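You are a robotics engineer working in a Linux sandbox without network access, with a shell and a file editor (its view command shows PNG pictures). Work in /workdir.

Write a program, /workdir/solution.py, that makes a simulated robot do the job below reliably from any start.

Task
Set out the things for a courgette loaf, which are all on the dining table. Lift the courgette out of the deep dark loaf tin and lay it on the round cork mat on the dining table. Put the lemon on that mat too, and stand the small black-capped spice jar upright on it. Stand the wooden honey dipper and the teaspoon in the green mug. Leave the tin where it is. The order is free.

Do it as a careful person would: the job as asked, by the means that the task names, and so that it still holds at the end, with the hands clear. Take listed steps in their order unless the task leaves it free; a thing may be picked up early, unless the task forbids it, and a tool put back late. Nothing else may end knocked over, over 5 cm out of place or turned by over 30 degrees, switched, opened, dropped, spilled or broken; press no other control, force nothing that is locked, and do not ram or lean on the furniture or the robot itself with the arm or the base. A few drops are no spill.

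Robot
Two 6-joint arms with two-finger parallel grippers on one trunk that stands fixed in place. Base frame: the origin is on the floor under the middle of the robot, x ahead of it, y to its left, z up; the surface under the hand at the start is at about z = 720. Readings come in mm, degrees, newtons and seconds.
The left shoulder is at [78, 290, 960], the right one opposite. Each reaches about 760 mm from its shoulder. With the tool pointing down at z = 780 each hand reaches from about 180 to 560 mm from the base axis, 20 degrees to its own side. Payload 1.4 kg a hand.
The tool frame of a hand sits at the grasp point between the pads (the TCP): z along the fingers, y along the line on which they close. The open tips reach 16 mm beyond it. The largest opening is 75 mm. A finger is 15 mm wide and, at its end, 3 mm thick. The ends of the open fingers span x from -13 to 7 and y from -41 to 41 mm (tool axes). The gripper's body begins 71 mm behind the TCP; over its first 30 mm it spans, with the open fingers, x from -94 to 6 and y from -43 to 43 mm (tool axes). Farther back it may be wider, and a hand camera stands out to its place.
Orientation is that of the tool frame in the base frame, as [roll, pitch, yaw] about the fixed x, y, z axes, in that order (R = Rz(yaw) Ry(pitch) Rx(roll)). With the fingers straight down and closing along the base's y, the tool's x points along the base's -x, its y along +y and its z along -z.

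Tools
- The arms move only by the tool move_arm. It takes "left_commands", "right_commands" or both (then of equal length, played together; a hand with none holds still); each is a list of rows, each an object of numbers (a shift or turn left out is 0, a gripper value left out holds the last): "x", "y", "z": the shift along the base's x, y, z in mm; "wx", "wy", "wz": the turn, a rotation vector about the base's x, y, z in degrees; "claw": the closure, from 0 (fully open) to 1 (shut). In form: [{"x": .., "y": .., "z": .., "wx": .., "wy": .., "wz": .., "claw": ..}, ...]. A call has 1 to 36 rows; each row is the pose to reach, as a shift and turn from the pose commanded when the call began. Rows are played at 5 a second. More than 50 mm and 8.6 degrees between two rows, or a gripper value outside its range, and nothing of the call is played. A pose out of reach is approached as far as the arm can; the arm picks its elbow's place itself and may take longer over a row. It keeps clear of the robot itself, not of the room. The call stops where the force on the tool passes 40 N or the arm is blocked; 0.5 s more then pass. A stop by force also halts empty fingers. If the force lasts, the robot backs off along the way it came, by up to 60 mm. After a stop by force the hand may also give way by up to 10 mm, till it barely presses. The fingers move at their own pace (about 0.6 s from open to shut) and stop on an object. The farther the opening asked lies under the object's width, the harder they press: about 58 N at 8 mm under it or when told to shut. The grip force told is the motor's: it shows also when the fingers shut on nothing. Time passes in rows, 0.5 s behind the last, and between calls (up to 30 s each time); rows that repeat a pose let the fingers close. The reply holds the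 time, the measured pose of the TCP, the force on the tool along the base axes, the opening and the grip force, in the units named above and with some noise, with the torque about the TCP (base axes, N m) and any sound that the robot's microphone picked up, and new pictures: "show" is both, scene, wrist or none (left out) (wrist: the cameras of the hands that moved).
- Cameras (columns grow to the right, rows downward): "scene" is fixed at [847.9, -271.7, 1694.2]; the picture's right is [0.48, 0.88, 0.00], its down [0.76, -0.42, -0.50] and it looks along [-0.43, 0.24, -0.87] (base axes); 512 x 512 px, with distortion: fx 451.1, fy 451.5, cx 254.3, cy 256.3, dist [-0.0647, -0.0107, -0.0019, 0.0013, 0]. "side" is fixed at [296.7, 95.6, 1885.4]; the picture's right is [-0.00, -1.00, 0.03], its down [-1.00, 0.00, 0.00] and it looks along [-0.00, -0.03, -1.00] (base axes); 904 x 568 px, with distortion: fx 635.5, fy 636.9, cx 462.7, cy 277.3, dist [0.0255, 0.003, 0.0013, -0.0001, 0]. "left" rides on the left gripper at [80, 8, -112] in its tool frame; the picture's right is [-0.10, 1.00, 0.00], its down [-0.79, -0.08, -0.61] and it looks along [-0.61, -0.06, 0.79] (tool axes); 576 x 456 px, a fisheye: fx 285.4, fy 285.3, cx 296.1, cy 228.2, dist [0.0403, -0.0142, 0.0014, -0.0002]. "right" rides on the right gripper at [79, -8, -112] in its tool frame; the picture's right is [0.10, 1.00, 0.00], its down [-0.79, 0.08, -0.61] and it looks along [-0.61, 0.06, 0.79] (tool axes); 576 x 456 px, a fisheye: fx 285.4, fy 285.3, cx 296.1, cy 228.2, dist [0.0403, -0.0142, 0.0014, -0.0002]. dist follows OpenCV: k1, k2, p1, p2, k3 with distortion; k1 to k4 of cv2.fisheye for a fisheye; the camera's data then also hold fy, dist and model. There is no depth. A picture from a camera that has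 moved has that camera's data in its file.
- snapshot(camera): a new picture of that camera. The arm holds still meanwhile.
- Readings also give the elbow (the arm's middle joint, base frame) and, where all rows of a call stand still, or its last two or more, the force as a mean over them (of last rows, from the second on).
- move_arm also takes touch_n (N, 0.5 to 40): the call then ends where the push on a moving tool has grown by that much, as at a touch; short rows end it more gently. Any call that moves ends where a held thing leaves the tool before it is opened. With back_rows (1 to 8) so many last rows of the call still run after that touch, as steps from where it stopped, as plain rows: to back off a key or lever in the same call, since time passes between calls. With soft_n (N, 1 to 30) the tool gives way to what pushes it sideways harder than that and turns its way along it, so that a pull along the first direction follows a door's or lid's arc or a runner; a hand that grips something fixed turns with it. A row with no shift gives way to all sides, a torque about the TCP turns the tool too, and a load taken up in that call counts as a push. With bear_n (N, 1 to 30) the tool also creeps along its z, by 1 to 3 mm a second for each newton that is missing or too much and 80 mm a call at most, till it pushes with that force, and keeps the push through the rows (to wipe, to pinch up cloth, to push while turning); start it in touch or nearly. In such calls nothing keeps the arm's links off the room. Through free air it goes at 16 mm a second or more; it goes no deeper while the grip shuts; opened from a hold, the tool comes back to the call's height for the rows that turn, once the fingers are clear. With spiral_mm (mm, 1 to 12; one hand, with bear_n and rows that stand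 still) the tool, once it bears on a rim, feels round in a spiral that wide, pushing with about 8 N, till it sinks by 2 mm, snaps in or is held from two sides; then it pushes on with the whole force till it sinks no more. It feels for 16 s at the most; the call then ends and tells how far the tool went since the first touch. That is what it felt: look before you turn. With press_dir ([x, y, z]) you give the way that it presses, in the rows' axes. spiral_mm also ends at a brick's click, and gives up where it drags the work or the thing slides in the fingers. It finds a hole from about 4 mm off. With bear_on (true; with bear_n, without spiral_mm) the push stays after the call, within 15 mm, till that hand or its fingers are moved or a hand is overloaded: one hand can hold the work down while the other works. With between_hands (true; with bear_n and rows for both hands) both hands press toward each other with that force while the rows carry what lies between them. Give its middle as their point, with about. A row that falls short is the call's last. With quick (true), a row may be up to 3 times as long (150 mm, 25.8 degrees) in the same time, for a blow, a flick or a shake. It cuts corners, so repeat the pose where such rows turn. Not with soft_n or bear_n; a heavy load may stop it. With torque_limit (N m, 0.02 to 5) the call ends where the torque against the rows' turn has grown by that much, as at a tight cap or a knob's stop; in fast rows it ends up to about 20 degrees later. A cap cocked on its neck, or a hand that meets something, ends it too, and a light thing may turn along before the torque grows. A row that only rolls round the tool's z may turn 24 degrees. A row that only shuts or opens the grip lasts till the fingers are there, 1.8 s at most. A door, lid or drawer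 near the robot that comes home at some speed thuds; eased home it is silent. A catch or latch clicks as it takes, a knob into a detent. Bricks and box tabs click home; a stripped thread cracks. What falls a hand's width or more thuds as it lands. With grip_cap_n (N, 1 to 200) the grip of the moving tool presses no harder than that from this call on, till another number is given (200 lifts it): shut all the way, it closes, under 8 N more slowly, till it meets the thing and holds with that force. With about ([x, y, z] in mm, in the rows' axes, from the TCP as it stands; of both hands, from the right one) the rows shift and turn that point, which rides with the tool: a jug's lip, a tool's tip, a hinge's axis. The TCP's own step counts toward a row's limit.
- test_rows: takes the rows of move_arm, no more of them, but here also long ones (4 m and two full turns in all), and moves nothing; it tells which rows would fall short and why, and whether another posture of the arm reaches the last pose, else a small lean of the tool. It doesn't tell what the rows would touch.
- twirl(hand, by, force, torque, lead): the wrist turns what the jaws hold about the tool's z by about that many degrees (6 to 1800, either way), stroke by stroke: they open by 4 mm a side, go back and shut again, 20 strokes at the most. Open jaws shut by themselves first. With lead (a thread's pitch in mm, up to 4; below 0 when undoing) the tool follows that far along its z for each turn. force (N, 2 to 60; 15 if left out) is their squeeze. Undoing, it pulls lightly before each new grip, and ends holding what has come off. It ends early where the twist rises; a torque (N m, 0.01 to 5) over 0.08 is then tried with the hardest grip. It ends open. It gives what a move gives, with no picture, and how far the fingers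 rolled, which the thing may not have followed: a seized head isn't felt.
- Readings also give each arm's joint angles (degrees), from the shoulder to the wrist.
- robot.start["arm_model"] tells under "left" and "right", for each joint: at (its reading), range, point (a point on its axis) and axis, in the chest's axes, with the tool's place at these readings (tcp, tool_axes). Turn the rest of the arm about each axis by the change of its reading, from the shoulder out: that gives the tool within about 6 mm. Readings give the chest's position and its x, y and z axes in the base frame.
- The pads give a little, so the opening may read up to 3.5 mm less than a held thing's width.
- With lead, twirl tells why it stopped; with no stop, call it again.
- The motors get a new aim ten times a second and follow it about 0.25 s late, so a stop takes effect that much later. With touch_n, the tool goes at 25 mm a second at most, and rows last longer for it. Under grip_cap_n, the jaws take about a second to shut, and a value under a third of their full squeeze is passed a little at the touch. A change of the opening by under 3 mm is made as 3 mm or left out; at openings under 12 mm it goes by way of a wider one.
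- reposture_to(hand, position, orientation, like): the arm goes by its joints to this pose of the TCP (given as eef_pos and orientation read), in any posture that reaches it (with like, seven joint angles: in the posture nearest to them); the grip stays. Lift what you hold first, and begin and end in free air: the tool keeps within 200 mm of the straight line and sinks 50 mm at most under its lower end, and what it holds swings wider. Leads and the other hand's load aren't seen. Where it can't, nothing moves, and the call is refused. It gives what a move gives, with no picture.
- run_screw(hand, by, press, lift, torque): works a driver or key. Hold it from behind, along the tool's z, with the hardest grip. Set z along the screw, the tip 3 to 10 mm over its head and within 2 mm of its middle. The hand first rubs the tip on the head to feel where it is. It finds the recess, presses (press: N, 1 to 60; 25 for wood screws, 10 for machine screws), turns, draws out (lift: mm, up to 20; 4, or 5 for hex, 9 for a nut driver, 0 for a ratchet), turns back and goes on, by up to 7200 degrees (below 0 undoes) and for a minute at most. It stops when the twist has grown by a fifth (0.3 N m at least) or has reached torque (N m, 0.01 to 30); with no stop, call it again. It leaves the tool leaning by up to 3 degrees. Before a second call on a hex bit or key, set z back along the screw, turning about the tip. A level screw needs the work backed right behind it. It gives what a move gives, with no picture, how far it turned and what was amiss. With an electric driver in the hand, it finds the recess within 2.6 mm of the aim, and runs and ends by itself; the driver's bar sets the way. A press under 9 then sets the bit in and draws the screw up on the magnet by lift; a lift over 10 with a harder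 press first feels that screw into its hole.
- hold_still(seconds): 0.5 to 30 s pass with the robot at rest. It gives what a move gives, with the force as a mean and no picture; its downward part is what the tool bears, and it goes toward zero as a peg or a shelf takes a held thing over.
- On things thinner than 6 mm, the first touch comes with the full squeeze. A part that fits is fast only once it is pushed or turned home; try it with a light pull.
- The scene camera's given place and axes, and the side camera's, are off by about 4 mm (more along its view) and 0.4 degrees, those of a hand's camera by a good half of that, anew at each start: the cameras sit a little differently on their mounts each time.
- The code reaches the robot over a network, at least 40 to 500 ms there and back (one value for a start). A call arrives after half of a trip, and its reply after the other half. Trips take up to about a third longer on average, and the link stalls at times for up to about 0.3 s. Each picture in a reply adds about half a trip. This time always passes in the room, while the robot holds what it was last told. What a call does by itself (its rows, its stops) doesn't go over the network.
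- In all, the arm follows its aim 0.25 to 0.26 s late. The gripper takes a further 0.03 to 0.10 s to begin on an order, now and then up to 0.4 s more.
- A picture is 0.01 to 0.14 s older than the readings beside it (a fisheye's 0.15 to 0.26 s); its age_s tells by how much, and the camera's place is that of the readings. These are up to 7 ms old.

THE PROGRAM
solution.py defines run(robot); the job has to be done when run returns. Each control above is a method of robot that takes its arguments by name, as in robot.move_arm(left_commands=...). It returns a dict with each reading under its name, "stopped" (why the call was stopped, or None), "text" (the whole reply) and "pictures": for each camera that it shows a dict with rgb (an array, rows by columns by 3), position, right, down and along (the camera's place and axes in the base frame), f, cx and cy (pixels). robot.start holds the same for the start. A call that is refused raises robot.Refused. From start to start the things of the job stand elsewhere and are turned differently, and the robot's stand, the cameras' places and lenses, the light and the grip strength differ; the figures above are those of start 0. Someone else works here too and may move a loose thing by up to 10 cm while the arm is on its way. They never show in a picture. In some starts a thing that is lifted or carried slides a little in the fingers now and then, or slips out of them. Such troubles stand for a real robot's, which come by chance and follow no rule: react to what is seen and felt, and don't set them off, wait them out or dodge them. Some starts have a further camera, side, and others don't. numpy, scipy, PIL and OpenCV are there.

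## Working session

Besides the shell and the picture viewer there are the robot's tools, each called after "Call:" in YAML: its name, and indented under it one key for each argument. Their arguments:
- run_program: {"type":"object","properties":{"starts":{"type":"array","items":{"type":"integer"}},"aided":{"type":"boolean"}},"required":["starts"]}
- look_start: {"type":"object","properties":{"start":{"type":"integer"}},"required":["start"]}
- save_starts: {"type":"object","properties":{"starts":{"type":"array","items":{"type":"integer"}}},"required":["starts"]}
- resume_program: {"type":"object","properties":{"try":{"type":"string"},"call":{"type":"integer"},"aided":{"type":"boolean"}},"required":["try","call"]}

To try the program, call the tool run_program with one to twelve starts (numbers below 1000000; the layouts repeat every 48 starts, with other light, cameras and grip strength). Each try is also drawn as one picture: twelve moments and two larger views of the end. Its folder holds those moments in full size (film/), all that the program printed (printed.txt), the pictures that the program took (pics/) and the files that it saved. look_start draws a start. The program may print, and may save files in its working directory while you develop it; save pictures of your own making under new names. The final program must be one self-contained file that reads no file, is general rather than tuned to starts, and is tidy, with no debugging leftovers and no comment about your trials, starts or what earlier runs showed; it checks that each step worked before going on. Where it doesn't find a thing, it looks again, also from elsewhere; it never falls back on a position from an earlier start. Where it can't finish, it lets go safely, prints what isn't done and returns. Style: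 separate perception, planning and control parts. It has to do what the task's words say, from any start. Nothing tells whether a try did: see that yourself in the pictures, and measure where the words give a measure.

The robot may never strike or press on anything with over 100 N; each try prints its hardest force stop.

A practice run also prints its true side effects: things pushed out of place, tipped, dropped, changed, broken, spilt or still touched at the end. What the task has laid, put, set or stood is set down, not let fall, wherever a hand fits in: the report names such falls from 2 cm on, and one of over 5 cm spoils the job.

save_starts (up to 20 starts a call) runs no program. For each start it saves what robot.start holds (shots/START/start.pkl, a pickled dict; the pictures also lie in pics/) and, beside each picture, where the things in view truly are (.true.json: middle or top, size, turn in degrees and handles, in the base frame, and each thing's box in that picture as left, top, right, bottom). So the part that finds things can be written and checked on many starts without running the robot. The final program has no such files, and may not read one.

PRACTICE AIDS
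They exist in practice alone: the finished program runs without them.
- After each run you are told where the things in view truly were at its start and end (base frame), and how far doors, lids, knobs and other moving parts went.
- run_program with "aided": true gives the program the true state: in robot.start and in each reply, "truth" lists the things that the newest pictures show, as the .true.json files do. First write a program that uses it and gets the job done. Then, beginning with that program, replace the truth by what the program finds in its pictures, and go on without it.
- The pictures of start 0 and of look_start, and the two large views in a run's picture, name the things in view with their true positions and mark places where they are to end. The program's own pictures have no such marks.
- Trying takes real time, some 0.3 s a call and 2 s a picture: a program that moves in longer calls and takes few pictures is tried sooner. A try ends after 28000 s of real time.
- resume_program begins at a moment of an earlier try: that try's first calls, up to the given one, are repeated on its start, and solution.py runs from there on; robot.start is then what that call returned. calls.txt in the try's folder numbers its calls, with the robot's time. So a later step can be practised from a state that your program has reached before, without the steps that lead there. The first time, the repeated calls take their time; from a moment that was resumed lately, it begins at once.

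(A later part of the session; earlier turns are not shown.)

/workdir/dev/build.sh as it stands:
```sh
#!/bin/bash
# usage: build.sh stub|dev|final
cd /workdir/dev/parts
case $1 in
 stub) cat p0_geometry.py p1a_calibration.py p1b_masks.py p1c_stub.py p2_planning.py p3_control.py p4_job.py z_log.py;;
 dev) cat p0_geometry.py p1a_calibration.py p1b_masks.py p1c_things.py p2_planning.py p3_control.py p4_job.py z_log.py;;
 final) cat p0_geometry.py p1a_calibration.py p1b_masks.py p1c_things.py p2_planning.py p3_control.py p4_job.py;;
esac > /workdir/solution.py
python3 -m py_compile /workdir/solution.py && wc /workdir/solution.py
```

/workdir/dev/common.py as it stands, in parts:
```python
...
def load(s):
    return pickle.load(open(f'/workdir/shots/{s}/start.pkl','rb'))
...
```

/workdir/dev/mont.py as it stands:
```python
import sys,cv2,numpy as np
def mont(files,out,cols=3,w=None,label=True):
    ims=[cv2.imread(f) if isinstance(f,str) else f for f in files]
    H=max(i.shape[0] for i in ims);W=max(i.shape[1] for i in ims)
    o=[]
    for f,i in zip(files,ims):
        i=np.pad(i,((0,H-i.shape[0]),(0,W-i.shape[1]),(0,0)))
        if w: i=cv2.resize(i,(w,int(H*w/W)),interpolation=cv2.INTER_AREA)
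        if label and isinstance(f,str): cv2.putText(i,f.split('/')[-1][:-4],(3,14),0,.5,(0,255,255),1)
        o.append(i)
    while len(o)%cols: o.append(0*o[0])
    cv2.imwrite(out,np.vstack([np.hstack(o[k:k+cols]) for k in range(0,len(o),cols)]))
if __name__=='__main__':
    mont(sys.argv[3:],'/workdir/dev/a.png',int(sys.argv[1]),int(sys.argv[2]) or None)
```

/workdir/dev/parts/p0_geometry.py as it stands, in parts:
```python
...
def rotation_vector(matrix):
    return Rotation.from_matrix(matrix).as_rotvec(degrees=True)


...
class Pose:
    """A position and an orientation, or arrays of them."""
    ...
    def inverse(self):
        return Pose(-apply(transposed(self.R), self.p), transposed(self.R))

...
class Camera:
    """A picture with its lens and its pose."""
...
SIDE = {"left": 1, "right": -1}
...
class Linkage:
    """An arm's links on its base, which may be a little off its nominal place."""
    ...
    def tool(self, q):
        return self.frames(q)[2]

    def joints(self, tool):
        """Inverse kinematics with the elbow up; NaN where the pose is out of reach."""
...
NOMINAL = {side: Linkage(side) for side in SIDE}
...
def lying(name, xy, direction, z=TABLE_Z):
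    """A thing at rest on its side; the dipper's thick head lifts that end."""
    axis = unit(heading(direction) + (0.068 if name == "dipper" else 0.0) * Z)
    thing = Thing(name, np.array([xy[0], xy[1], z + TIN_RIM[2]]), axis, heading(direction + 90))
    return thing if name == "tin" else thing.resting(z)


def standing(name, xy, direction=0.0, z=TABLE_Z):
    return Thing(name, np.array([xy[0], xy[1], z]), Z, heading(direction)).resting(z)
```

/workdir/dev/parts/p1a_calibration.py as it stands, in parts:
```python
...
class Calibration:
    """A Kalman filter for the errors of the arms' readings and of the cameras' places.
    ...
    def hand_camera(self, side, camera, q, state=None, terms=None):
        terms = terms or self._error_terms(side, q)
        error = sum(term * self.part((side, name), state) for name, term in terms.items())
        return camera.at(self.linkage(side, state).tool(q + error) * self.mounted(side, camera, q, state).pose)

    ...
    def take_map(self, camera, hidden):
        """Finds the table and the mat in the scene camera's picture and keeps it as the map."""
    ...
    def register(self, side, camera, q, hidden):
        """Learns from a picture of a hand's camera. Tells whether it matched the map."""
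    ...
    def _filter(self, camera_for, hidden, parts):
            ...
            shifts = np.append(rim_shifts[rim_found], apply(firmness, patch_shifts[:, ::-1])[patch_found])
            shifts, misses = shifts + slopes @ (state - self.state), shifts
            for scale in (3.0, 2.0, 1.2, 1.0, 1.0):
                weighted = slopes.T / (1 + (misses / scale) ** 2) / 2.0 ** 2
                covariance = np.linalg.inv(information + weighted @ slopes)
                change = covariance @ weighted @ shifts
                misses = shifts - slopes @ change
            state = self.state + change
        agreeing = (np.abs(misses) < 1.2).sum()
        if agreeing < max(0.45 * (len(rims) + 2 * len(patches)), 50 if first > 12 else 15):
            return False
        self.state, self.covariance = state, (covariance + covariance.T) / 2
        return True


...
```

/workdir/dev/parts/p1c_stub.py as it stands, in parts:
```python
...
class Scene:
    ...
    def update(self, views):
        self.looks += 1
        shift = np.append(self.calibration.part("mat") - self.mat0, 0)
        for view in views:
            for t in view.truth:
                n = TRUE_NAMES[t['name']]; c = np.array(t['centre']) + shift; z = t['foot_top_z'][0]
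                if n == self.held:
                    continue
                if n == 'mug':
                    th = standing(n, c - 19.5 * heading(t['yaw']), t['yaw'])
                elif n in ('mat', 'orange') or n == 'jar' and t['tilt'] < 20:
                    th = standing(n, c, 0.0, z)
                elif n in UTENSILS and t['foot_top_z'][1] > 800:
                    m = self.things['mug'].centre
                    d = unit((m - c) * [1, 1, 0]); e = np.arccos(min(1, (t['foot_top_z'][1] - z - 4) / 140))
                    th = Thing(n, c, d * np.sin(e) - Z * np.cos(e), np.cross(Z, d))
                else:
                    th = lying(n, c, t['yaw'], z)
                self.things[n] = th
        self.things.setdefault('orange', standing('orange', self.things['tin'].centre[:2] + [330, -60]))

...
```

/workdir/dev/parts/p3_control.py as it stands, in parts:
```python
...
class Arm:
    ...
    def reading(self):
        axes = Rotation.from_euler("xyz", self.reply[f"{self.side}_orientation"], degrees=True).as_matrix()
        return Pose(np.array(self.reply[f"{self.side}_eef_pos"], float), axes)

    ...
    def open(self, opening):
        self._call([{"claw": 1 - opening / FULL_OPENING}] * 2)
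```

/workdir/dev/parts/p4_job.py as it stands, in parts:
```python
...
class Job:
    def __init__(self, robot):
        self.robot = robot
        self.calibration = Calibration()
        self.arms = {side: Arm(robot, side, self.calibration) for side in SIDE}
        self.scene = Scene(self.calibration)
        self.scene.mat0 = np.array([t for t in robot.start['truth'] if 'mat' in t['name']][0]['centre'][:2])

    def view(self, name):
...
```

Call:
run_program:
  starts: [1]
  aided: true

```text
start 1: the program crashed; ended at 7 s after 3 calls; force stops 0; side effects: none; picture: runs/008_start1/film.png
truly, at the start (base frame, mm): courgette middle [420.0, 60.0, 747.0], turned -90.0 degrees; round place mat middle [560.0, -280.0, 723.0], turned -90.0 degrees; lemon middle [247.0, -62.0, 748.0], turned 176.0 degrees; jar of cinnamon middle [619.0, -17.0, 762.0], turned 71.0 degrees; honey dipper middle [585.0, 236.0, 732.0], turned 50.0 degrees; stoneware mug middle [659.0, 105.0, 764.0], turned 12.0 degrees; teaspoon middle [319.0, 78.0, 727.0], turned -83.0 degrees; loaf tin middle [420.0, 60.0, 755.0], turned -90.0 degrees
truly, at the end (base frame, mm): courgette middle [420.0, 60.0, 747.0], turned -90.0 degrees; round place mat middle [560.0, -280.0, 723.0], turned -90.0 degrees; lemon middle [247.0, -62.0, 748.0], turned 176.0 degrees; jar of cinnamon middle [619.0, -17.0, 762.0], turned 71.0 degrees; honey dipper middle [585.0, 236.0, 732.0], turned 50.0 degrees; stoneware mug middle [659.0, 105.0, 764.0], turned 12.0 degrees; teaspoon middle [319.0, 78.0, 727.0], turned -83.0 degrees
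calls 3 views 1 cpu 1
Traceback (most recent call last):
  File "solution.py", line 1590, in run
    _plain_run(_Spy(robot))
    ~~~~~~~~~~^^^^^^^^^^^^^
  File "solution.py", line 1540, in run
    Job(robot).run()
    ~~~~~~~~~~~~~~^^
  File "solution.py", line 1521, in run
    self.survey()
    ~~~~~~~~~~~^^
  File "solution.py", line 1420, in survey
    self.look("scene")
    ~~~~~~~~~^^^^^^^^^
  File "solution.py", line 1389, in look
    self.scene.update(views)
    ~~~~~~~~~~~~~~~~~^^^^^^^
  File "solution.py", line 830, in update
    self.things.setdefault('orange', standing('orange', self.things['tin'].centre[:2] + [330, -60]))
                                                        ~~~~~~~~~~~^^^^^^^
KeyError: 'tin'
```

```bash
cd /workdir/dev; python3 - <<'EOF'
s=open('parts/p1c_stub.py').read()
s=s.replace("""        for view in views:
            for t in view.truth:""","""        for view in views:
            for t in (self.start if self.looks == 1 else []) + view.truth:""")
s=s.replace("""        self.things.setdefault('orange', standing('orange', self.things['tin'].centre[:2] + [330, -60]))""","""        self.things.setdefault('tin', lying('tin', self.things['mat'].centre[:2] + [-140, 340], -90.0))
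        self.things.setdefault('orange', standing('orange', self.things['tin'].centre[:2] + [330, -60]))""")
open('parts/p1c_stub.py','w').write(s)
s=open('parts/p4_job.py').read()
s=s.replace("        self.scene.mat0 =","        self.scene.start = robot.start['truth']\n        self.scene.mat0 =")
open('parts/p4_job.py','w').write(s)
EOF
./build.sh stub
```

```text
 1595  8597 76411 /workdir/solution.py
```

Call:
run_program:
  starts: [1]
  aided: true

```text
start 1: the program ran to its end; ended at 347 s after 206 calls; force stops 0; side effects: none; picture: runs/009_start1/film.png
truly, at the start (base frame, mm): courgette middle [420.0, 60.0, 747.0], turned -90.0 degrees; round place mat middle [560.0, -280.0, 723.0], turned -90.0 degrees; lemon middle [247.0, -62.0, 748.0], turned 176.0 degrees; jar of cinnamon middle [619.0, -17.0, 762.0], turned 71.0 degrees; honey dipper middle [585.0, 236.0, 732.0], turned 50.0 degrees; stoneware mug middle [659.0, 105.0, 764.0], turned 12.0 degrees; teaspoon middle [319.0, 78.0, 727.0], turned -83.0 degrees; loaf tin middle [420.0, 60.0, 755.0], turned -90.0 degrees
truly, at the end (base frame, mm): courgette middle [567.0, -349.0, 749.0], turned -165.0 degrees; round place mat middle [560.0, -280.0, 723.0], turned -90.0 degrees; lemon middle [489.0, -235.0, 754.0], turned 114.0 degrees; jar of cinnamon middle [639.0, -205.0, 768.0], turned 54.0 degrees; honey dipper middle [650.0, 119.0, 792.0], turned -115.0 degrees; stoneware mug middle [659.0, 105.0, 764.0], turned 12.0 degrees; teaspoon middle [292.0, 80.0, 727.0], turned -93.0 degrees
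9587195745
  no registration
  moved [0. 0. 0.]
  miss [ 1.  -1.   0.8]
  no registration
  moved [0. 0. 0.]
  miss [-0.9  1.2  0.4]
  landed True [-0.  -1.   2.2]
  gripped 0.0 3.9 [-0.1 -0.7 -0.3]
  no registration
  lifted 0.0
spoon SETBACK the fingers are empty
  no registration
dipper left cost 2.1031284603722793 hold [-52.1   0.9  11.7] [ -0.8 165.1  -6. ] opening 35.949273081871084
  no registration
  moved [0. 0. 0.]
  miss [-0.1 -0.4  1.8]
  no registration
  moved [0. 0. 0.]
  miss [-5.2  0.6  0.2]
  landed True [ 2.1 -1.2  5.9]
  gripped 7.6 41.7 [-3.7  1.3 -1. ]
  no registration
  lifted 7.6
  no registration
  in hand off [0.8 0.1 2.5] yaw 55.0 55.0 tilt 2 3.0 [727.0, 753.0] 733.0 757.0 width 7.6
  in hand off [-7.8 -2.6  0.5] yaw -84.0 -90.0 tilt 78 -67.0 [803.0, 946.0] 817.0 948.0 width 7.6
  in hand off [-8.3 -2.   0. ] yaw -84.0 -90.0 tilt 78 -67.0 [804.0, 946.0] 817.0 948.0 width 7.6
  miss [ 0.3 -0.2  0.8]
dipper SETBACK the arm fell short of its aim
jar right cost 0.32897450816739704 hold [-7.1 -3.5 -3.1] [  71.   -57.9 -127.2] opening 74.52128077681836
  no registration
  moved [0. 0. 0.]
  miss [ 0.1 -0.2  0.2]
  no registration
  moved [0. 0. 0.]
  miss [-0.6 -0.7  1.6]
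  gripped 43.1 21.3 [-2.4 -1.4 -2. ]
  no registration
  lifted 43.1
  no registration
  in hand off [-1.4  1.  -3. ] yaw 69.0 29.0 tilt 3 87.0 [725.0, 813.0] 722.0 809.0 width 43.1
  no registration
  in hand off [-2.2  1.6 -1.2] yaw 54.0 113.0 tilt 0 90.0 [764.0, 849.0] 761.0 846.0 width 43.1
  landed False [5.3 1.2 5.7]
  no registration
  in hand off [-2.7  1.6 -2.6] yaw 54.0 -170.0 tilt 2 88.0 [734.0, 822.0] 731.0 817.0 width 43.1
  no registration
  after [ 2.   1.9 -5.8] True
spoon left cost 4.064683128288285 hold [-48.7  -1.6  12.5] [  1.1 168.3  11. ] opening 34.020405594045215
  no registration
  moved [0. 0. 0.]
  miss [-0.5  0.1  0.1]
  no registration
  moved [0. 0. 0.]
  miss [0.2 0.6 0.8]
  landed True [ 2. -1.  1.]
  gripped 0.0 15.7 [-1.7 -0.4 -0. ]
  no registration
  lifted 0.0
spoon SETBACK the fingers are empty
  no registration
spoon left cost 4.202455431830225 hold [-55.5  -0.8  12.1] [-174.6    0.8  -25.6] opening 28.174684330677813
  no registration
  moved [0. 0. 0.]
  miss [1.3 0.6 1.2]
  no registration
  moved [0. 0. 0.]
  miss [-0.  -0.2  0.9]
  landed True [-3.4  2.3  0.3]
  gripped 7.6 41.4 [ 1.2 -1.1  0.1]
  no registration
  lifted 1.4
spoon SETBACK the fingers are empty
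  no registration
not done ['spoon']
calls 206 views 68 cpu 38
```

```bash
cd /workdir; head -70 runs/009_start1/printed.txt; head -30 runs/009_start1/calls.txt; ls runs/009_start1/pics | grep png | tr '\n' ' '
```

```text
courgette right cost 3.2523327686295453 hold [0.6 0.  3.3] [179.2  -0.  -15.3] opening 60.79265894280051
  no registration
  moved [0. 0. 0.]
  miss [-0.1  1.5  1.5]
  no registration
  moved [0. 0. 0.]
  miss [0.5 1.2 0.1]
  gripped 40.6 21.1 [ 0.6  2.1 -0.6]
  no registration
  lifted 40.3
  no registration
  in hand off [0.1 1.4 0.6] yaw -90.0 -89.0 tilt 2 2.0 [776.0, 828.0] 777.0 825.0 width 40.3
  in hand off [-4.8  0.3  1. ] yaw -165.0 -164.0 tilt 8 1.0 [741.0, 815.0] 754.0 800.0 width 40.0
  landed True [ 3.9  0.1 11.8]
  in hand off [-4.9  0.8  1. ] yaw -166.0 -165.0 tilt 6 -2.0 [729.0, 795.0] 740.0 787.0 width 40.0
  after [  2.5   3.  -13. ] True
lemon right cost 1.9906490046498428 hold [7.  0.4 1.6] [164.6   2.4  19.1] opening 74.30877987745542
  moved [ 0.5 -0.1  0. ]
  miss [1.9 0.4 0.9]
  no registration
  moved [0. 0. 0.]
  miss [1.2 0.6 0.7]
  gripped 53.8 21.1 [ 0.1  0.4 -0.3]
  lifted 53.8
  in hand off [-2.4 -0.7  0.4] yaw 176.0 -178.0 tilt 1 1.0 [741.0, 799.0] 742.0 800.0 width 53.8
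  in hand off [-3.  -0.9  1.6] yaw 115.0 121.0 tilt 1 -1.0 [759.0, 818.0] 761.0 819.0 width 53.8
  landed True [ 0.2 -0.7  0.9]
  in hand off [-1.9 -0.9 -0.6] yaw 114.0 120.0 tilt 1 -0.0 [725.0, 784.0] 726.0 784.0 width 53.8
  after [ 0.1 -2.2 -0. ] True
jar right cost 0.6255879565328056 hold [-9.5 -1.8 -3.2] [  70.3  -38.6 -147. ] opening 72.84507726967524
  no registration
  moved [0. 0. 0.]
  miss [-1.1 -1.2  0.1]
  no registration
  moved [0. 0. 0.]
  miss [-1.6  0.4 -1.6]
  gripped 43.1 21.3 [ 0.4  0.9 -0.9]
  no registration
jar SETBACK the arm fell short of its aim
  no registration
spoon left cost 2.189398643250666 hold [-62.5  -1.4  11.5] [  1.1 167.9  10.4] opening 35.83879587195745
  no registration
  moved [0. 0. 0.]
  miss [ 1.  -1.   0.8]
  no registration
  moved [0. 0. 0.]
  miss [-0.9  1.2  0.4]
  landed True [-0.  -1.   2.2]
  gripped 0.0 3.9 [-0.1 -0.7 -0.3]
  no registration
  lifted 0.0
spoon SETBACK the fingers are empty
  no registration
dipper left cost 2.1031284603722793 hold [-52.1   0.9  11.7] [ -0.8 165.1  -6. ] opening 35.949273081871084
  no registration
  moved [0. 0. 0.]
  miss [-0.1 -0.4  1.8]
  no registration
  moved [0. 0. 0.]
  miss [-5.2  0.6  0.2]
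  landed True [ 2.1 -1.2  5.9]
  gripped 7.6 41.7 [-3.7  1.3 -1. ]
  no registration
  lifted 7.6
  no registration
  in hand off [0.8 0.1 2.5] yaw 55.0 55.0 tilt 2 3.0 [727.0, 753.0] 733.0 757.0 width 7.6
  in hand off [-7.8 -2.6  0.5] yaw -84.0 -90.0 tilt 78 -67.0 [803.0, 946.0] 817.0 948.0 width 7.6
  in hand off [-8.3 -2.   0. ] yaw -84.0 -90.0 tilt 78 -67.0 [804.0, 946.0] 817.0 948.0 width 7.6
  miss [ 0.3 -0.2  0.8]
dipper SETBACK the arm fell short of its aim
1 2.9 s move_arm
2 6.8 s move_arm
3 7.0 s snapshot
4 10.8 s move_arm
5 11.1 s snapshot
6 14.5 s move_arm
7 14.7 s snapshot
8 18.1 s move_arm
9 18.3 s snapshot
10 21.9 s move_arm
11 25.5 s move_arm
12 25.8 s snapshot
13 28.9 s move_arm
14 29.3 s snapshot
15 32.2 s move_arm
16 32.5 s snapshot
17 37.9 s move_arm
18 44.3 s move_arm
19 44.5 s snapshot
20 47.4 s move_arm
21 47.7 s snapshot
22 50.2 s move_arm
23 52.7 s move_arm
24 53.0 s snapshot
25 56.3 s move_arm
26 56.6 s snapshot
27 57.6 s snapshot
28 62.3 s move_arm
29 62.5 s snapshot
30 63.8 s snapshot
000_left.png 000_right.png 000_scene.png 000_side.png 004_scene.png 006_left.png 009_left.png 011_left.png 015_right.png 018_right.png 020_right.png 025_right.png 027_right.png 031_right.png 034_right.png 035_scene.png 037_right.png 038_scene.png 044_right.png 047_right.png 048_scene.png 050_right.png 056_right.png 061_right.png 064_right.png 065_scene.png 067_right.png 068_scene.png 075_right.png 078_right.png 079_scene.png 081_right.png 085_right.png 089_right.png 093_right.png 094_scene.png 098_left.png 101_left.png 114_left.png 119_left.png 120_scene.png 122_left.png 126_left.png 137_left.png 139_left.png 140_scene.png 143_left.png 144_scene.png 146_right.png 155_left.png 156_scene.png 160_right.png 164_right.png 169_right.png 171_right.png 172_scene.png 174_right.png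 175_scene.png 183_right.png 186_right.png 187_scene.png 190_left.png 194_left.png 203_left.png 208_left.png 209_scene.png 212_left.png 215_left.png 225_left.png 229_left.png 230_scene.png 232_scene.png 
```

View /workdir/runs/009_start1/film.png

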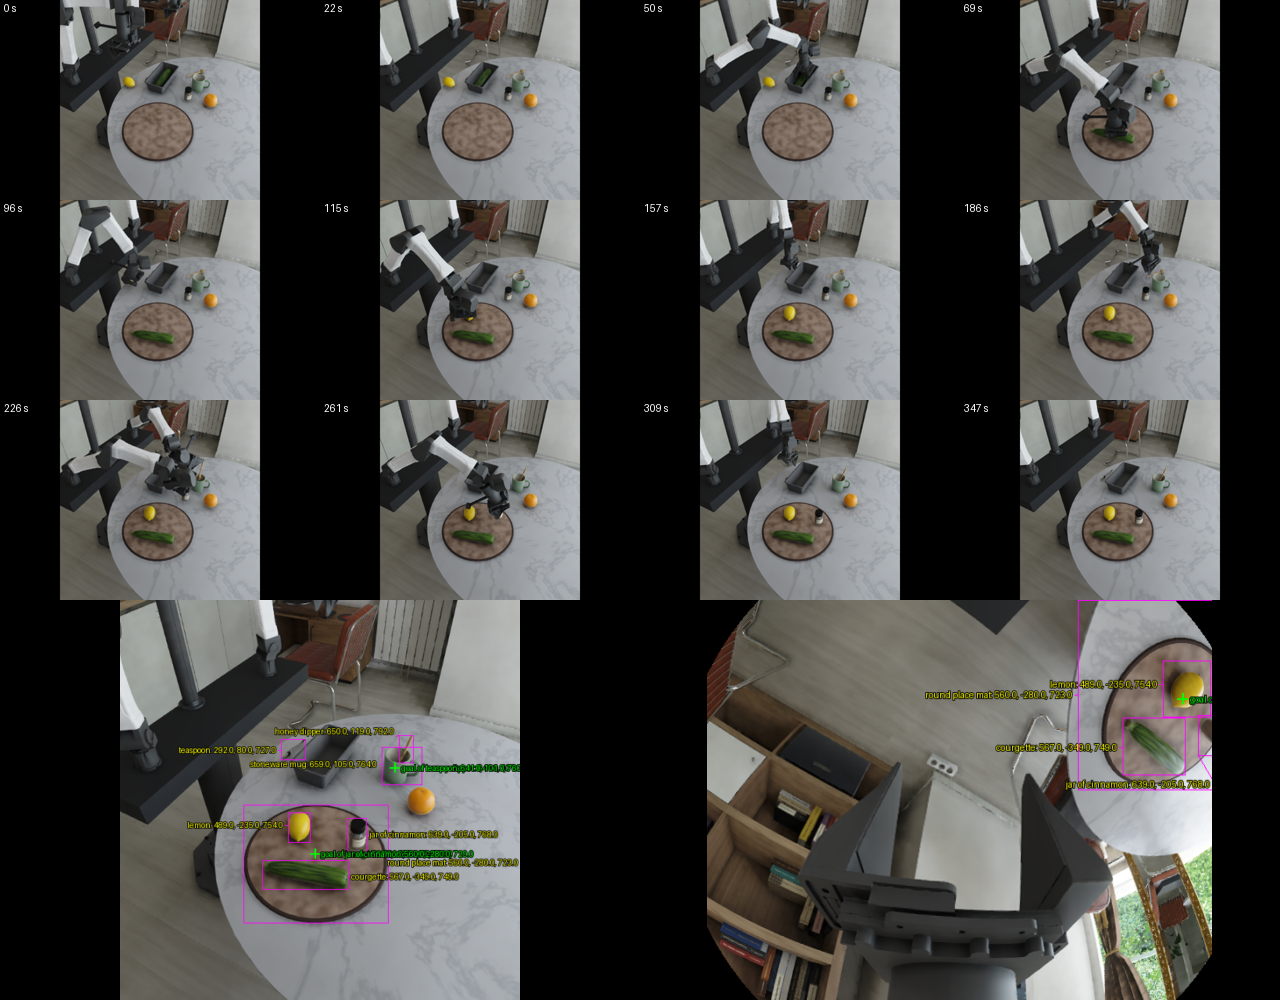

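```bash
cd /workdir/dev; python3 mont.py 3 0 ../runs/009_start1/pics/{098,101,114,119,190,194,203,208,212,215,225,229}_left.png
```

```text
(no output)
```

View /workdir/dev/a.png

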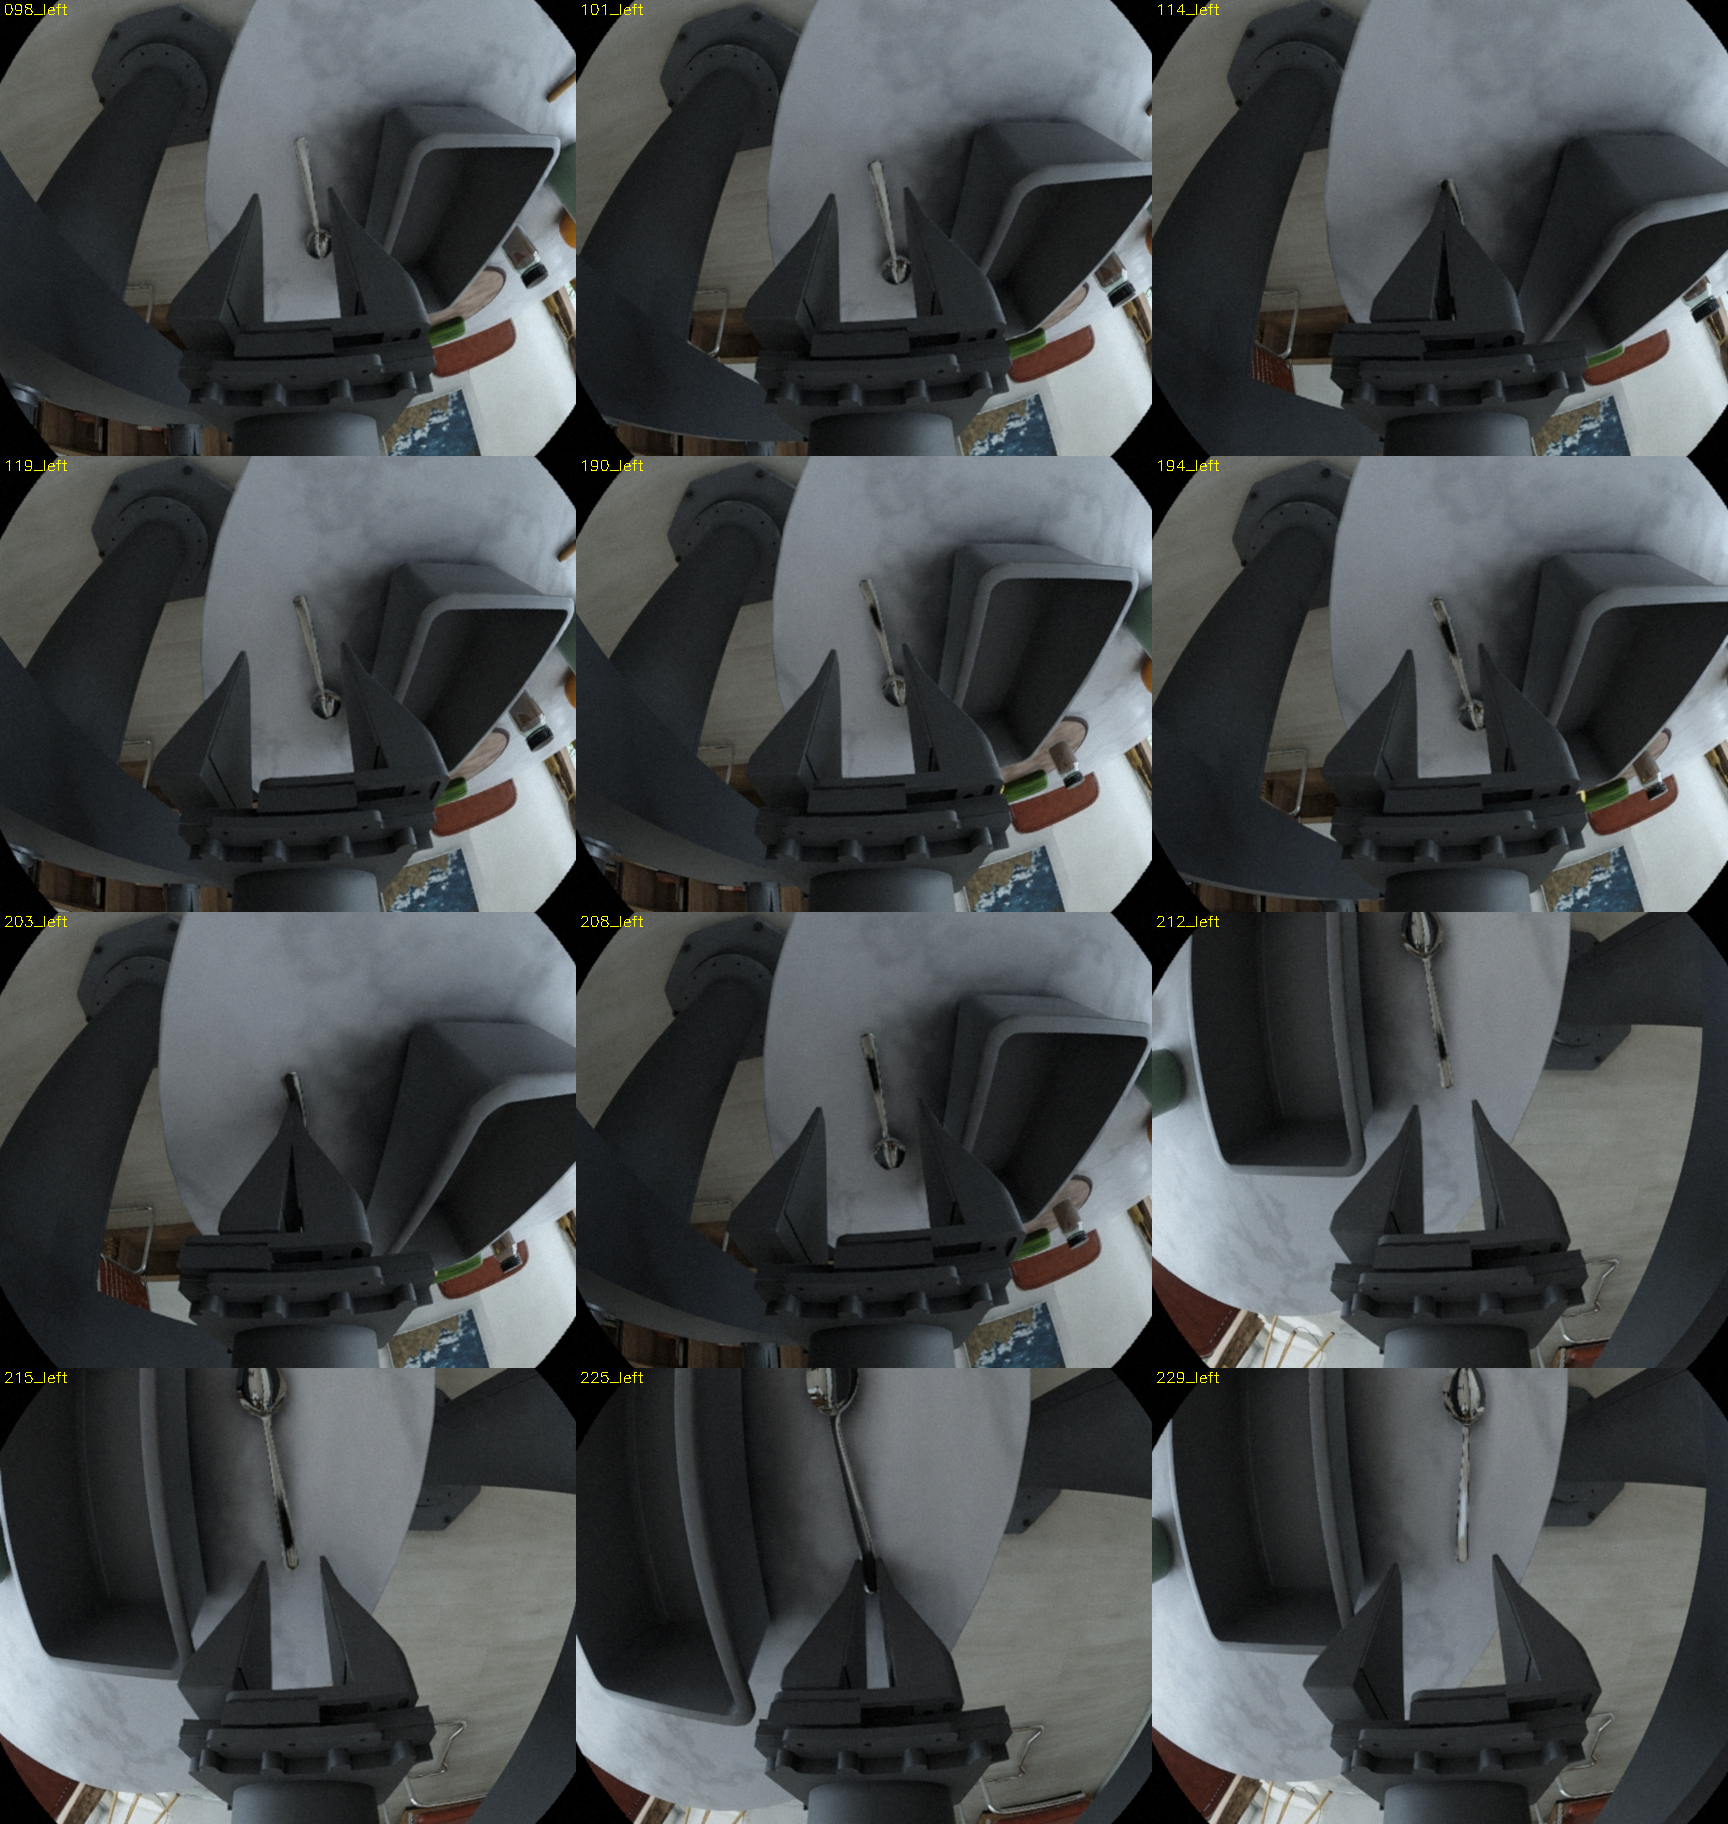

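```bash
cd /workdir/dev; cat > vw.py <<'EOF'
import pickle,numpy as np,cv2,sys,time
from mont import mont
np.set_printoptions(precision=1,suppress=True,linewidth=200)
def parts(*names): return ''.join(open('/workdir/dev/parts/'+[f for f in __import__('os').listdir('/workdir/dev/parts') if f.startswith(n)][0]).read() for n in names)
def views(run): return pickle.load(open(f'/workdir/runs/{run}/views.pkl','rb'))
EOF
cat > t21.py <<'EOF'
from vw import *
exec(parts('p0'))
for k,v in enumerate(views('009_start1')):
    a=v['arms'].get(v['name'])
    if a: 
        t=Linkage(v['name'],a['base']).tool(a['q'])
        print(k,v['call'],v['name'],a['q'],t.p,a['load'] and a['load']['name'])
EOF
python3 t21.py; sed -n 64,84p ../runs/009_start1/calls.txt; python3 - <<'EOF'
import pickle
s=pickle.load(open('/workdir/shots/1/start.pkl','rb')); print(s['arm_model']['right']['range'], s['arm_model']['right']['at'])
EOF
```

```text
1 5 left [ 10.8  39.9  68.   72.   21.9 -88.8] [509.  283.9 934.3] None
2 7 left [ -7.4  14.2 108.6  70.1  19.1 -56. ] [298.1 181.8 923.4] None
3 9 left [ 26.9  21.2  97.9  67.8  20.3 -70.3] [390.2 358.6 927.8] None
4 12 right [  3.   33.7  77.9  73.1 -18.1  79.5] [ 456.4 -184.4  929.5] None
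5 14 right [ 30.8  26.1  93.4  69.5 -20.7  70.2] [310.1 -40.5 919.6] None
6 16 right [ 20.9  37.9  75.   51.8 -21.8  90.2] [494.3 -24.9 926.5] None
7 19 right [ 46.1  55.6  58.4  58.5  -7.4 -43.3] [421.1  48.9 821.4] None
8 21 right [ 46.4  60.9  58.3  54.5  -7.6 -43.2] [420.9  53.3 778.3] None
9 24 right [ 47.   64.7  57.6  51.1  -7.7 -42.8] [420.9  60.8 749.6] courgette
10 26 right [ 46.9  61.5  50.8  64.   -7.7 -43. ] [414.3  54.  805.8] courgette
12 29 right [ -5.1  60.5  60.9  51.6  -3.2 -20.5] [ 553.2 -343.9  781.5] courgette
14 35 right [ -5.8  62.4  61.2  47.   -3.3 -20.2] [ 565.  -351.2  765.2] courgette
15 38 right [ -6.2  55.1  61.5  54.4  -3.1 -20.4] [ 552.9 -353.5  822.3] None
17 41 right [ 34.2  25.8 117.9  41.3 -18.8  30.2] [259.7 -81.3 818.7] None
18 46 right [ 36.8  32.1 120.9  31.8 -20.3  32.9] [247.  -69.2 778.1] None
19 50 right [ 38.7  36.3 122.9  24.3 -20.1  35.1] [239.9 -62.6 750.2] lemon
20 52 right [ 38.7  32.1 122.6  29.7 -20.   34.9] [236.5 -65.4 772.8] lemon
22 55 right [ -2.1  44.5  94.3  37.7 -18.2  56.2] [ 483.2 -222.1  792. ] lemon
24 62 right [ -2.8  49.6  94.1  33.1 -18.2  56.7] [ 486.1 -226.2  756.7] lemon
25 65 right [ -5.6  43.   92.7  42.8 -18.5  54. ] [ 479.5 -245.7  807.2] None
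27 68 right [ 19.3  58.4  61.8  30.3 -25.4 -34.1] [601.  -58.8 816.5] None
28 71 right [ 21.7  65.8  57.1  26.2 -23.4 -31.9] [610.  -34.7 776.2] None
29 74 right [ 22.8  72.7  48.8  26.9 -22.6 -30.6] [620.3 -19.  753.7] jar
30 78 right [ 21.8  64.8  55.1  30.9 -23.  -31.3] [604.8 -35.9 790.6] None
32 82 left [-36.2  11.8 136.2  20.1   5.   51.1] [300.2 151.6 799.5] None
33 85 left [-36.1  19.2 137.1  11.5   5.1  51.1] [306.6 147.7 766.4] None
34 96 left [-36.8  25.8 136.6   4.7   5.1  50.1] [311.3 139.  740. ] spoon
35 100 left [-36.5  14.6 135.7  18.1   5.2  50.3] [302.3 147.3 789.3] None
37 103 left [-15.2  50.5  71.4  48.3 -16.2 -68.2] [538.7 178.6 808.5] None
38 106 left [-13.6  55.1  73.6  41.  -15.9 -67.7] [544.8 190.1 763.5] None
39 116 left [-12.7  58.6  72.2  39.  -15.5 -66.5] [550.4 196.4 741.9] dipper
40 118 left [-12.7  57.5  71.6  43.2 -15.6 -66.5] [540.5 198.9 751.7] dipper
42 122 left [-31.6  58.8  57.   34.4 -53.9 107.3] [632.8 136.2 933.7] dipper
44 125 right [  7.1  63.5  45.2  49.8 -58.7  37.3] [578.5 -74.  926.2] None
45 133 left [-34.5  61.2  57.5  37.7 -55.7 102.2] [612.2 119.3 907.5] None
47 138 right [ 24.4  57.   65.1  29.8  -9.4 -13. ] [578.3 -47.7 804.3] None
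48 141 right [ 25.2  62.5  60.6  27.4  -8.3 -13.5] [592.5 -35.7 780.7] None
49 146 right [ 25.7  70.3  51.5  29.6  -8.2 -13. ] [602.7 -26.3 751.8] jar
50 148 right [ 25.7  69.5  50.7  33.7  -8.1 -13. ] [593.9 -30.3 758.9] jar
52 151 right [  7.5  57.2  66.8  27.   -9.4 -15.9] [ 630.4 -205.4  796.7] jar
54 160 right [  7.   59.3  70.9  18.8  -9.9 -16.3] [ 634.1 -208.3  767. ] jar
55 163 right [  5.7  47.9  81.3  19.9 -10.7 -17.5] [ 605.3 -222.4  812.1] None
57 167 left [-38.4  13.6 133.1  21.3   4.5  50.3] [302.8 137.8 800.8] None
58 170 left [-38.5  20.6 134.5  11.9   4.6  50.6] [309.5 132.4 767.1] None
59 179 left [-38.9  27.6 133.1   6.8   4.9  49.8] [313.3 125.1 739. ] spoon
60 183 left [-38.7  16.7 132.5  18.7   4.8  49.9] [306.8 131.5 789.5] None
62 187 left [ -14.1   12.7  143.2   16.3   15.5 -106.6] [309.9 151.7 798.7] None
63 190 left [ -16.5   21.2  143.7    7.2   15.3 -108.9] [310.1 140.7 765.1] None
64 199 left [ -17.9   28.5  143.3    0.1   15.1 -110.2] [311.2 134.  738.1] spoon
65 203 left [ -16.2   15.4  142.4   15.4   15.2 -108.4] [307.3 143.  789.3] None
64 113.7 s move_arm
65 113.9 s snapshot
66 114.8 s snapshot
67 119.8 s move_arm
68 120.1 s snapshot
69 122.6 s move_arm
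70 124.1 s move_arm
71 124.3 s snapshot
72 126.6 s move_arm
73 129.9 s move_arm
74 130.2 s snapshot
75 132.5 s move_arm
76 133.9 s move_arm
77 135.6 s move_arm
78 135.8 s snapshot
79 136.6 s snapshot
80 142.6 s move_arm
81 148.8 s move_arm
82 149.0 s snapshot
83 151.5 s move_arm
84 152.8 s move_arm
[[-148.0, 173.0], [-88.0, 118.0], [0.0, 0.0], [2.0, 175.0], [-88.0, 88.0], [2.0, 178.0], [-118.0, 118.0]] [26.09, 7.65, 0.0, 85.7, 86.15, 89.57, 26.06]
```

```bash
cd /workdir/dev; cat > t22.py <<'EOF'
from vw import *
import json,glob
src=parts('p0','p1a','p1b').replace("        agreeing = (np","        INFO.update(rims=len(rims),rf=rim_found.sum(),patches=len(patches),pf=patch_found.sum(),first=first,rimok=(np.abs(misses[:rim_found.sum()])<1.2).sum(),pok=(np.abs(misses[rim_found.sum():])<1.2).sum(),rms=np.median(np.abs(misses[rim_found.sum():])).round(2),state=state,px=patches)\n        agreeing = (np")
INFO={}
exec(src)
run='009_start1'; V=views(run); fs=sorted(glob.glob(f'../runs/{run}/pics/*.png')); fs=[f for f in fs if '/000_' not in f]
st=pickle.load(open('../shots/1/start.pkl','rb'))
def rd(r,h): return Pose(np.array(r[h+'_eef_pos']),Rotation.from_euler('xyz',r[h+'_orientation'],degrees=True).as_matrix())
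mount={h:rd(st,h).inverse()*Camera(st['pictures'][h]).pose for h in SIDE}
C=Calibration()
for v,f in zip(V,fs):
    j=json.load(open(f[:-4]+'.json')); j=j.get('camera',j); cam=Camera(dict(j,rgb=v['rgb'])); hid=np.unpackbits(v['hidden'])[:cam.rgb[...,0].size].reshape(cam.rgb.shape[:2])>0
    if v['name']=='scene':
        if C.map is None: C.take_map(cam,hid)
        continue
    h=v['name']; q=NOMINAL[h].joints(cam.pose*mount[h].inverse()); INFO.clear(); b=C.hand_camera(h,cam,q).pose
    ok=C.register(h,cam,q,hid); a=C.hand_camera(h,cam,q,INFO.pop('state',None)).pose; INFO.pop('px',None)
    print(f[-13:],ok,round(a.p[2]-720),{k:float(x) for k,x in INFO.items()},a.p-b.p,rotation_vector(a.R@b.R.T))
EOF
python3 t22.py | sed 's/\.0,/,/g' | tr -d "'"
```

```text
/006_left.png True 347 {rims: 40, rf: 34, patches: 142, pf: 128, first: 48, rimok: 34, pok: 233, rms: 0.24} [-6.2  2.9  5.2] [-0.7 -0.8 -0.9]
/009_left.png True 336 {rims: 70, rf: 67, patches: 71, pf: 35, first: 14, rimok: 63, pok: 62, rms: 0.21} [ 3.7  1.7 -1.6] [-0.1 -0.5 -0. ]
/011_left.png True 340 {rims: 63, rf: 61, patches: 105, pf: 93, first: 10, rimok: 57, pok: 174, rms: 0.28} [-1.9 -1.1  0.3] [-0.1 -0.2 -0.3]
015_right.png True 341 {rims: 62, rf: 62, patches: 198, pf: 145, first: 48, rimok: 57, pok: 266, rms: 0.36} [ 3.6  5.3 -3.2] [-2.   1.4  3.2]
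018_right.png True 333 {rims: 66, rf: 53, patches: 84, pf: 48, first: 13, rimok: 52, pok: 86, rms: 0.39} [ 3.2 -0.4 -3.2] [-0.6 -0.3 -0. ]
020_right.png True 333 {rims: 84, rf: 54, patches: 176, pf: 117, first: 9, rimok: 52, pok: 203, rms: 0.29} [-2.4  1.1  0.5] [-0.2  0.3  0.1]
025_right.png False 196 {rims: 25, rf: 16, patches: 117, pf: 43, first: 17, rimok: 14, pok: 67, rms: 0.56} [-0.9 -3.3 -1.3] [0.1 0.1 0.1]
027_right.png False 155 {rims: 13, rf: 6, patches: 118, pf: 31, first: 19, rimok: 6, pok: 42, rms: 0.74} [-1.5 -3.7 -1.3] [-0.1  0.1  0. ]
031_right.png False 127 {rims: 10, rf: 5, patches: 110, pf: 8, first: 20, rimok: 5, pok: 10, rms: 0.56} [-2.5 -0.7 -0.4] [-0.4  0.  -0.1]
034_right.png False 183 {rims: 19, rf: 11, patches: 115, pf: 31, first: 18, rimok: 9, pok: 44, rms: 0.63} [-1.  -4.5 -3.3] [-0.1  0.4  0.2]
037_right.png True 161 {rims: 39, rf: 39, patches: 287, pf: 188, first: 15, rimok: 36, pok: 303, rms: 0.5} [-5.9  0.4 -4.1] [0.6 0.4 0.3]
044_right.png True 140 {rims: 32, rf: 32, patches: 295, pf: 172, first: 5, rimok: 32, pok: 271, rms: 0.5} [0.7 0.3 0.4] [ 0.  -0.2  0. ]
047_right.png True 198 {rims: 59, rf: 55, patches: 248, pf: 175, first: 5, rimok: 53, pok: 295, rms: 0.49} [-0.5  0.1 -0.6] [ 0.   0.2 -0. ]
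050_right.png True 222 {rims: 43, rf: 42, patches: 77, pf: 46, first: 12, rimok: 34, pok: 83, rms: 0.27} [ 1.1 -0.4 -0.4] [-0.1 -0.1 -0.1]
056_right.png False 182 {rims: 33, rf: 33, patches: 64, pf: 35, first: 7, rimok: 19, pok: 53, rms: 0.47} [-0.5 -0.2 -0. ] [0.  0.1 0. ]
061_right.png True 154 {rims: 31, rf: 29, patches: 49, pf: 28, first: 10, rimok: 16, pok: 49, rms: 0.51} [-0.6 -0.7  0.5] [0. 0. 0.]
064_right.png True 177 {rims: 35, rf: 34, patches: 54, pf: 32, first: 5, rimok: 17, pok: 52, rms: 0.52} [ 0.2  0.2 -0. ] [ 0.1  0.1 -0. ]
067_right.png True 194 {rims: 36, rf: 36, patches: 259, pf: 172, first: 9, rimok: 36, pok: 270, rms: 0.55} [-0.7  0.7  0.7] [0.  0.1 0.1]
075_right.png True 160 {rims: 31, rf: 31, patches: 252, pf: 146, first: 5, rimok: 31, pok: 219, rms: 0.65} [ 0.1  0.2 -0.7] [-0.1  0.1 -0.1]
078_right.png True 212 {rims: 44, rf: 44, patches: 253, pf: 177, first: 5, rimok: 44, pok: 271, rms: 0.57} [-0.2  0.2 -0.7] [-0.   0.1 -0. ]
081_right.png False 135 {rims: 85, rf: 72, patches: 150, pf: 66, first: 7, rimok: 64, pok: 101, rms: 0.61} [ 0.8 -0.1  1.4] [-0.  -0.1 -0.2]
085_right.png False 95 {rims: 76, rf: 60, patches: 139, pf: 61, first: 8, rimok: 52, pok: 82, rms: 0.66} [ 1.  -0.1  1.5] [-0.  -0.1 -0.1]
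089_right.png False 72 {rims: 72, rf: 43, patches: 138, pf: 52, first: 8, rimok: 41, pok: 78, rms: 0.49} [-0.2 -0.5  1.7] [-0.  -0.1 -0.1]
093_right.png False 112 {rims: 77, rf: 61, patches: 153, pf: 63, first: 8, rimok: 51, pok: 90, rms: 0.67} [-0.4  1.2  0.7] [-0.1  0.1  0.3]
/098_left.png False 175 {rims: 42, rf: 35, patches: 57, pf: 16, first: 16, rimok: 25, pok: 24, rms: 0.61} [-3.  -1.2  1.2] [-0.5 -0.   0.1]
/101_left.png False 141 {rims: 32, rf: 25, patches: 42, pf: 6, first: 17, rimok: 19, pok: 11, rms: 0.33} [-3.4 -1.4  0.9] [-0.4 -0.2 -0.2]
/114_left.png False 113 {rims: 23, rf: 18, patches: 33, pf: 1, first: 28, rimok: 11, pok: 2, rms: 0.12} [-2.5  0.1  1. ] [-0.1 -0.  -0.2]
/119_left.png False 165 {rims: 36, rf: 31, patches: 55, pf: 13, first: 16, rimok: 24, pok: 20, rms: 0.44} [-3.5 -2.2  2.1] [-0.5  0.1 -0. ]
/122_left.png False 166 {rims: 33, rf: 26, patches: 155, pf: 75, first: 11, rimok: 25, pok: 127, rms: 0.39} [-4.1 -6.2 -1.2] [-0.5  0.1 -0.2]
/126_left.png False 121 {rims: 20, rf: 11, patches: 158, pf: 65, first: 11, rimok: 10, pok: 105, rms: 0.48} [-4.2 -5.8 -1.5] [-0.4  0.  -0.2]
/137_left.png False 99 {rims: 9, rf: 7, patches: 178, pf: 25, first: 11, rimok: 7, pok: 38, rms: 0.38} [-4.  -3.5 -2.6] [-0.3  0.2 -0.2]
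/139_left.png False 110 {rims: 12, rf: 9, patches: 169, pf: 43, first: 11, rimok: 9, pok: 69, rms: 0.4} [-4.  -4.1 -3.9] [-0.3  0.1 -0. ]
/143_left.png True 336 {rims: 108, rf: 58, patches: 149, pf: 145, first: 18, rimok: 53, pok: 279, rms: 0.2} [-2.2 -2.5 -3.1] [-0.8 -0.2 -0.6]
146_right.png True 269 {rims: 39, rf: 29, patches: 124, pf: 68, first: 7, rimok: 29, pok: 118, rms: 0.4} [ 0.2 -0.8  0.8] [ 0.2 -0.1 -0.2]
/155_left.png True 310 {rims: 105, rf: 46, patches: 158, pf: 143, first: 5, rimok: 44, pok: 278, rms: 0.23} [-0.3 -0.1 -0.4] [ 0.1  0.1 -0.1]
160_right.png False 141 {rims: 75, rf: 58, patches: 181, pf: 87, first: 7, rimok: 51, pok: 137, rms: 0.53} [ 1.3 -0.   1.4] [ 0.1 -0.1 -0.1]
164_right.png False 115 {rims: 69, rf: 52, patches: 180, pf: 76, first: 7, rimok: 44, pok: 115, rms: 0.58} [ 0.7 -0.2  1. ] [-0.   0.  -0.1]
169_right.png False 88 {rims: 51, rf: 38, patches: 174, pf: 66, first: 8, rimok: 32, pok: 89, rms: 0.69} [-0.4 -0.6  0.8] [-0.1  0.1  0. ]
171_right.png False 99 {rims: 40, rf: 31, patches: 180, pf: 86, first: 8, rimok: 23, pok: 124, rms: 0.65} [-0.9 -0.7 -1.5] [-0.1  0.3  0.1]
174_right.png False 130 {rims: 93, rf: 72, patches: 242, pf: 145, first: 7, rimok: 50, pok: 205, rms: 0.75} [ 0.6  0.5 -0.7] [-0.1  0.2  0.2]
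183_right.png False 97 {rims: 87, rf: 64, patches: 256, pf: 126, first: 8, rimok: 48, pok: 156, rms: 0.91} [0.6 1.2 0.7] [ 0.   0.1 -0. ]
186_right.png False 142 {rims: 100, rf: 83, patches: 239, pf: 118, first: 8, rimok: 72, pok: 174, rms: 0.7} [0.8 0.9 0.7] [-0.   0.1  0.2]
/190_left.png False 177 {rims: 42, rf: 36, patches: 59, pf: 17, first: 12, rimok: 30, pok: 31, rms: 0.46} [-1.   0.9  0.8] [ 0.  -0.1  0.1]
/194_left.png False 143 {rims: 36, rf: 29, patches: 47, pf: 7, first: 13, rimok: 24, pok: 11, rms: 0.75} [-1.1  0.5  1.7] [ 0.  -0.1 -0. ]
/203_left.png False 115 {rims: 21, rf: 13, patches: 36, pf: 3, first: 18, rimok: 10, pok: 4, rms: 0.57} [-1.2  1.3  1.2] [0.1 0.  0. ]
/208_left.png False 165 {rims: 37, rf: 30, patches: 60, pf: 18, first: 12, rimok: 26, pok: 29, rms: 0.56} [-1.2  0.   0.7] [-0.1 -0.  -0.1]
/212_left.png False 209 {rims: 16, rf: 15, patches: 57, pf: 9, first: 18, rimok: 12, pok: 13, rms: 0.66} [-1.6  0.   1.6] [-0.1  0.2  0.1]
/215_left.png False 174 {rims: 11, rf: 9, patches: 48, pf: 2, first: 22, rimok: 9, pok: 1, rms: 2.13} [-1.6  0.1  0.3] [-0.   0.2 -0.1]
/225_left.png False 147 {rims: 10, rf: 10, patches: 38, pf: 2, first: 26, rimok: 9, pok: 2, rms: 1.44} [-2.   0.3 -0. ] [ 0.   0.3 -0.1]
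/229_left.png False 201 {rims: 16, rf: 14, patches: 53, pf: 11, first: 18, rimok: 10, pok: 13, rms: 0.98} [-1.5 -0.3  2.8] [-0.3  0.3  0.1]
numpy/_core/fromnumeric.py:3860: RuntimeWarning: Mean of empty slice.
  return _methods._mean(a, axis=axis, dtype=dtype,
numpy/_core/_methods.py:144: RuntimeWarning: invalid value encountered in scalar divide
  ret = ret.dtype.type(ret / rcount)
```

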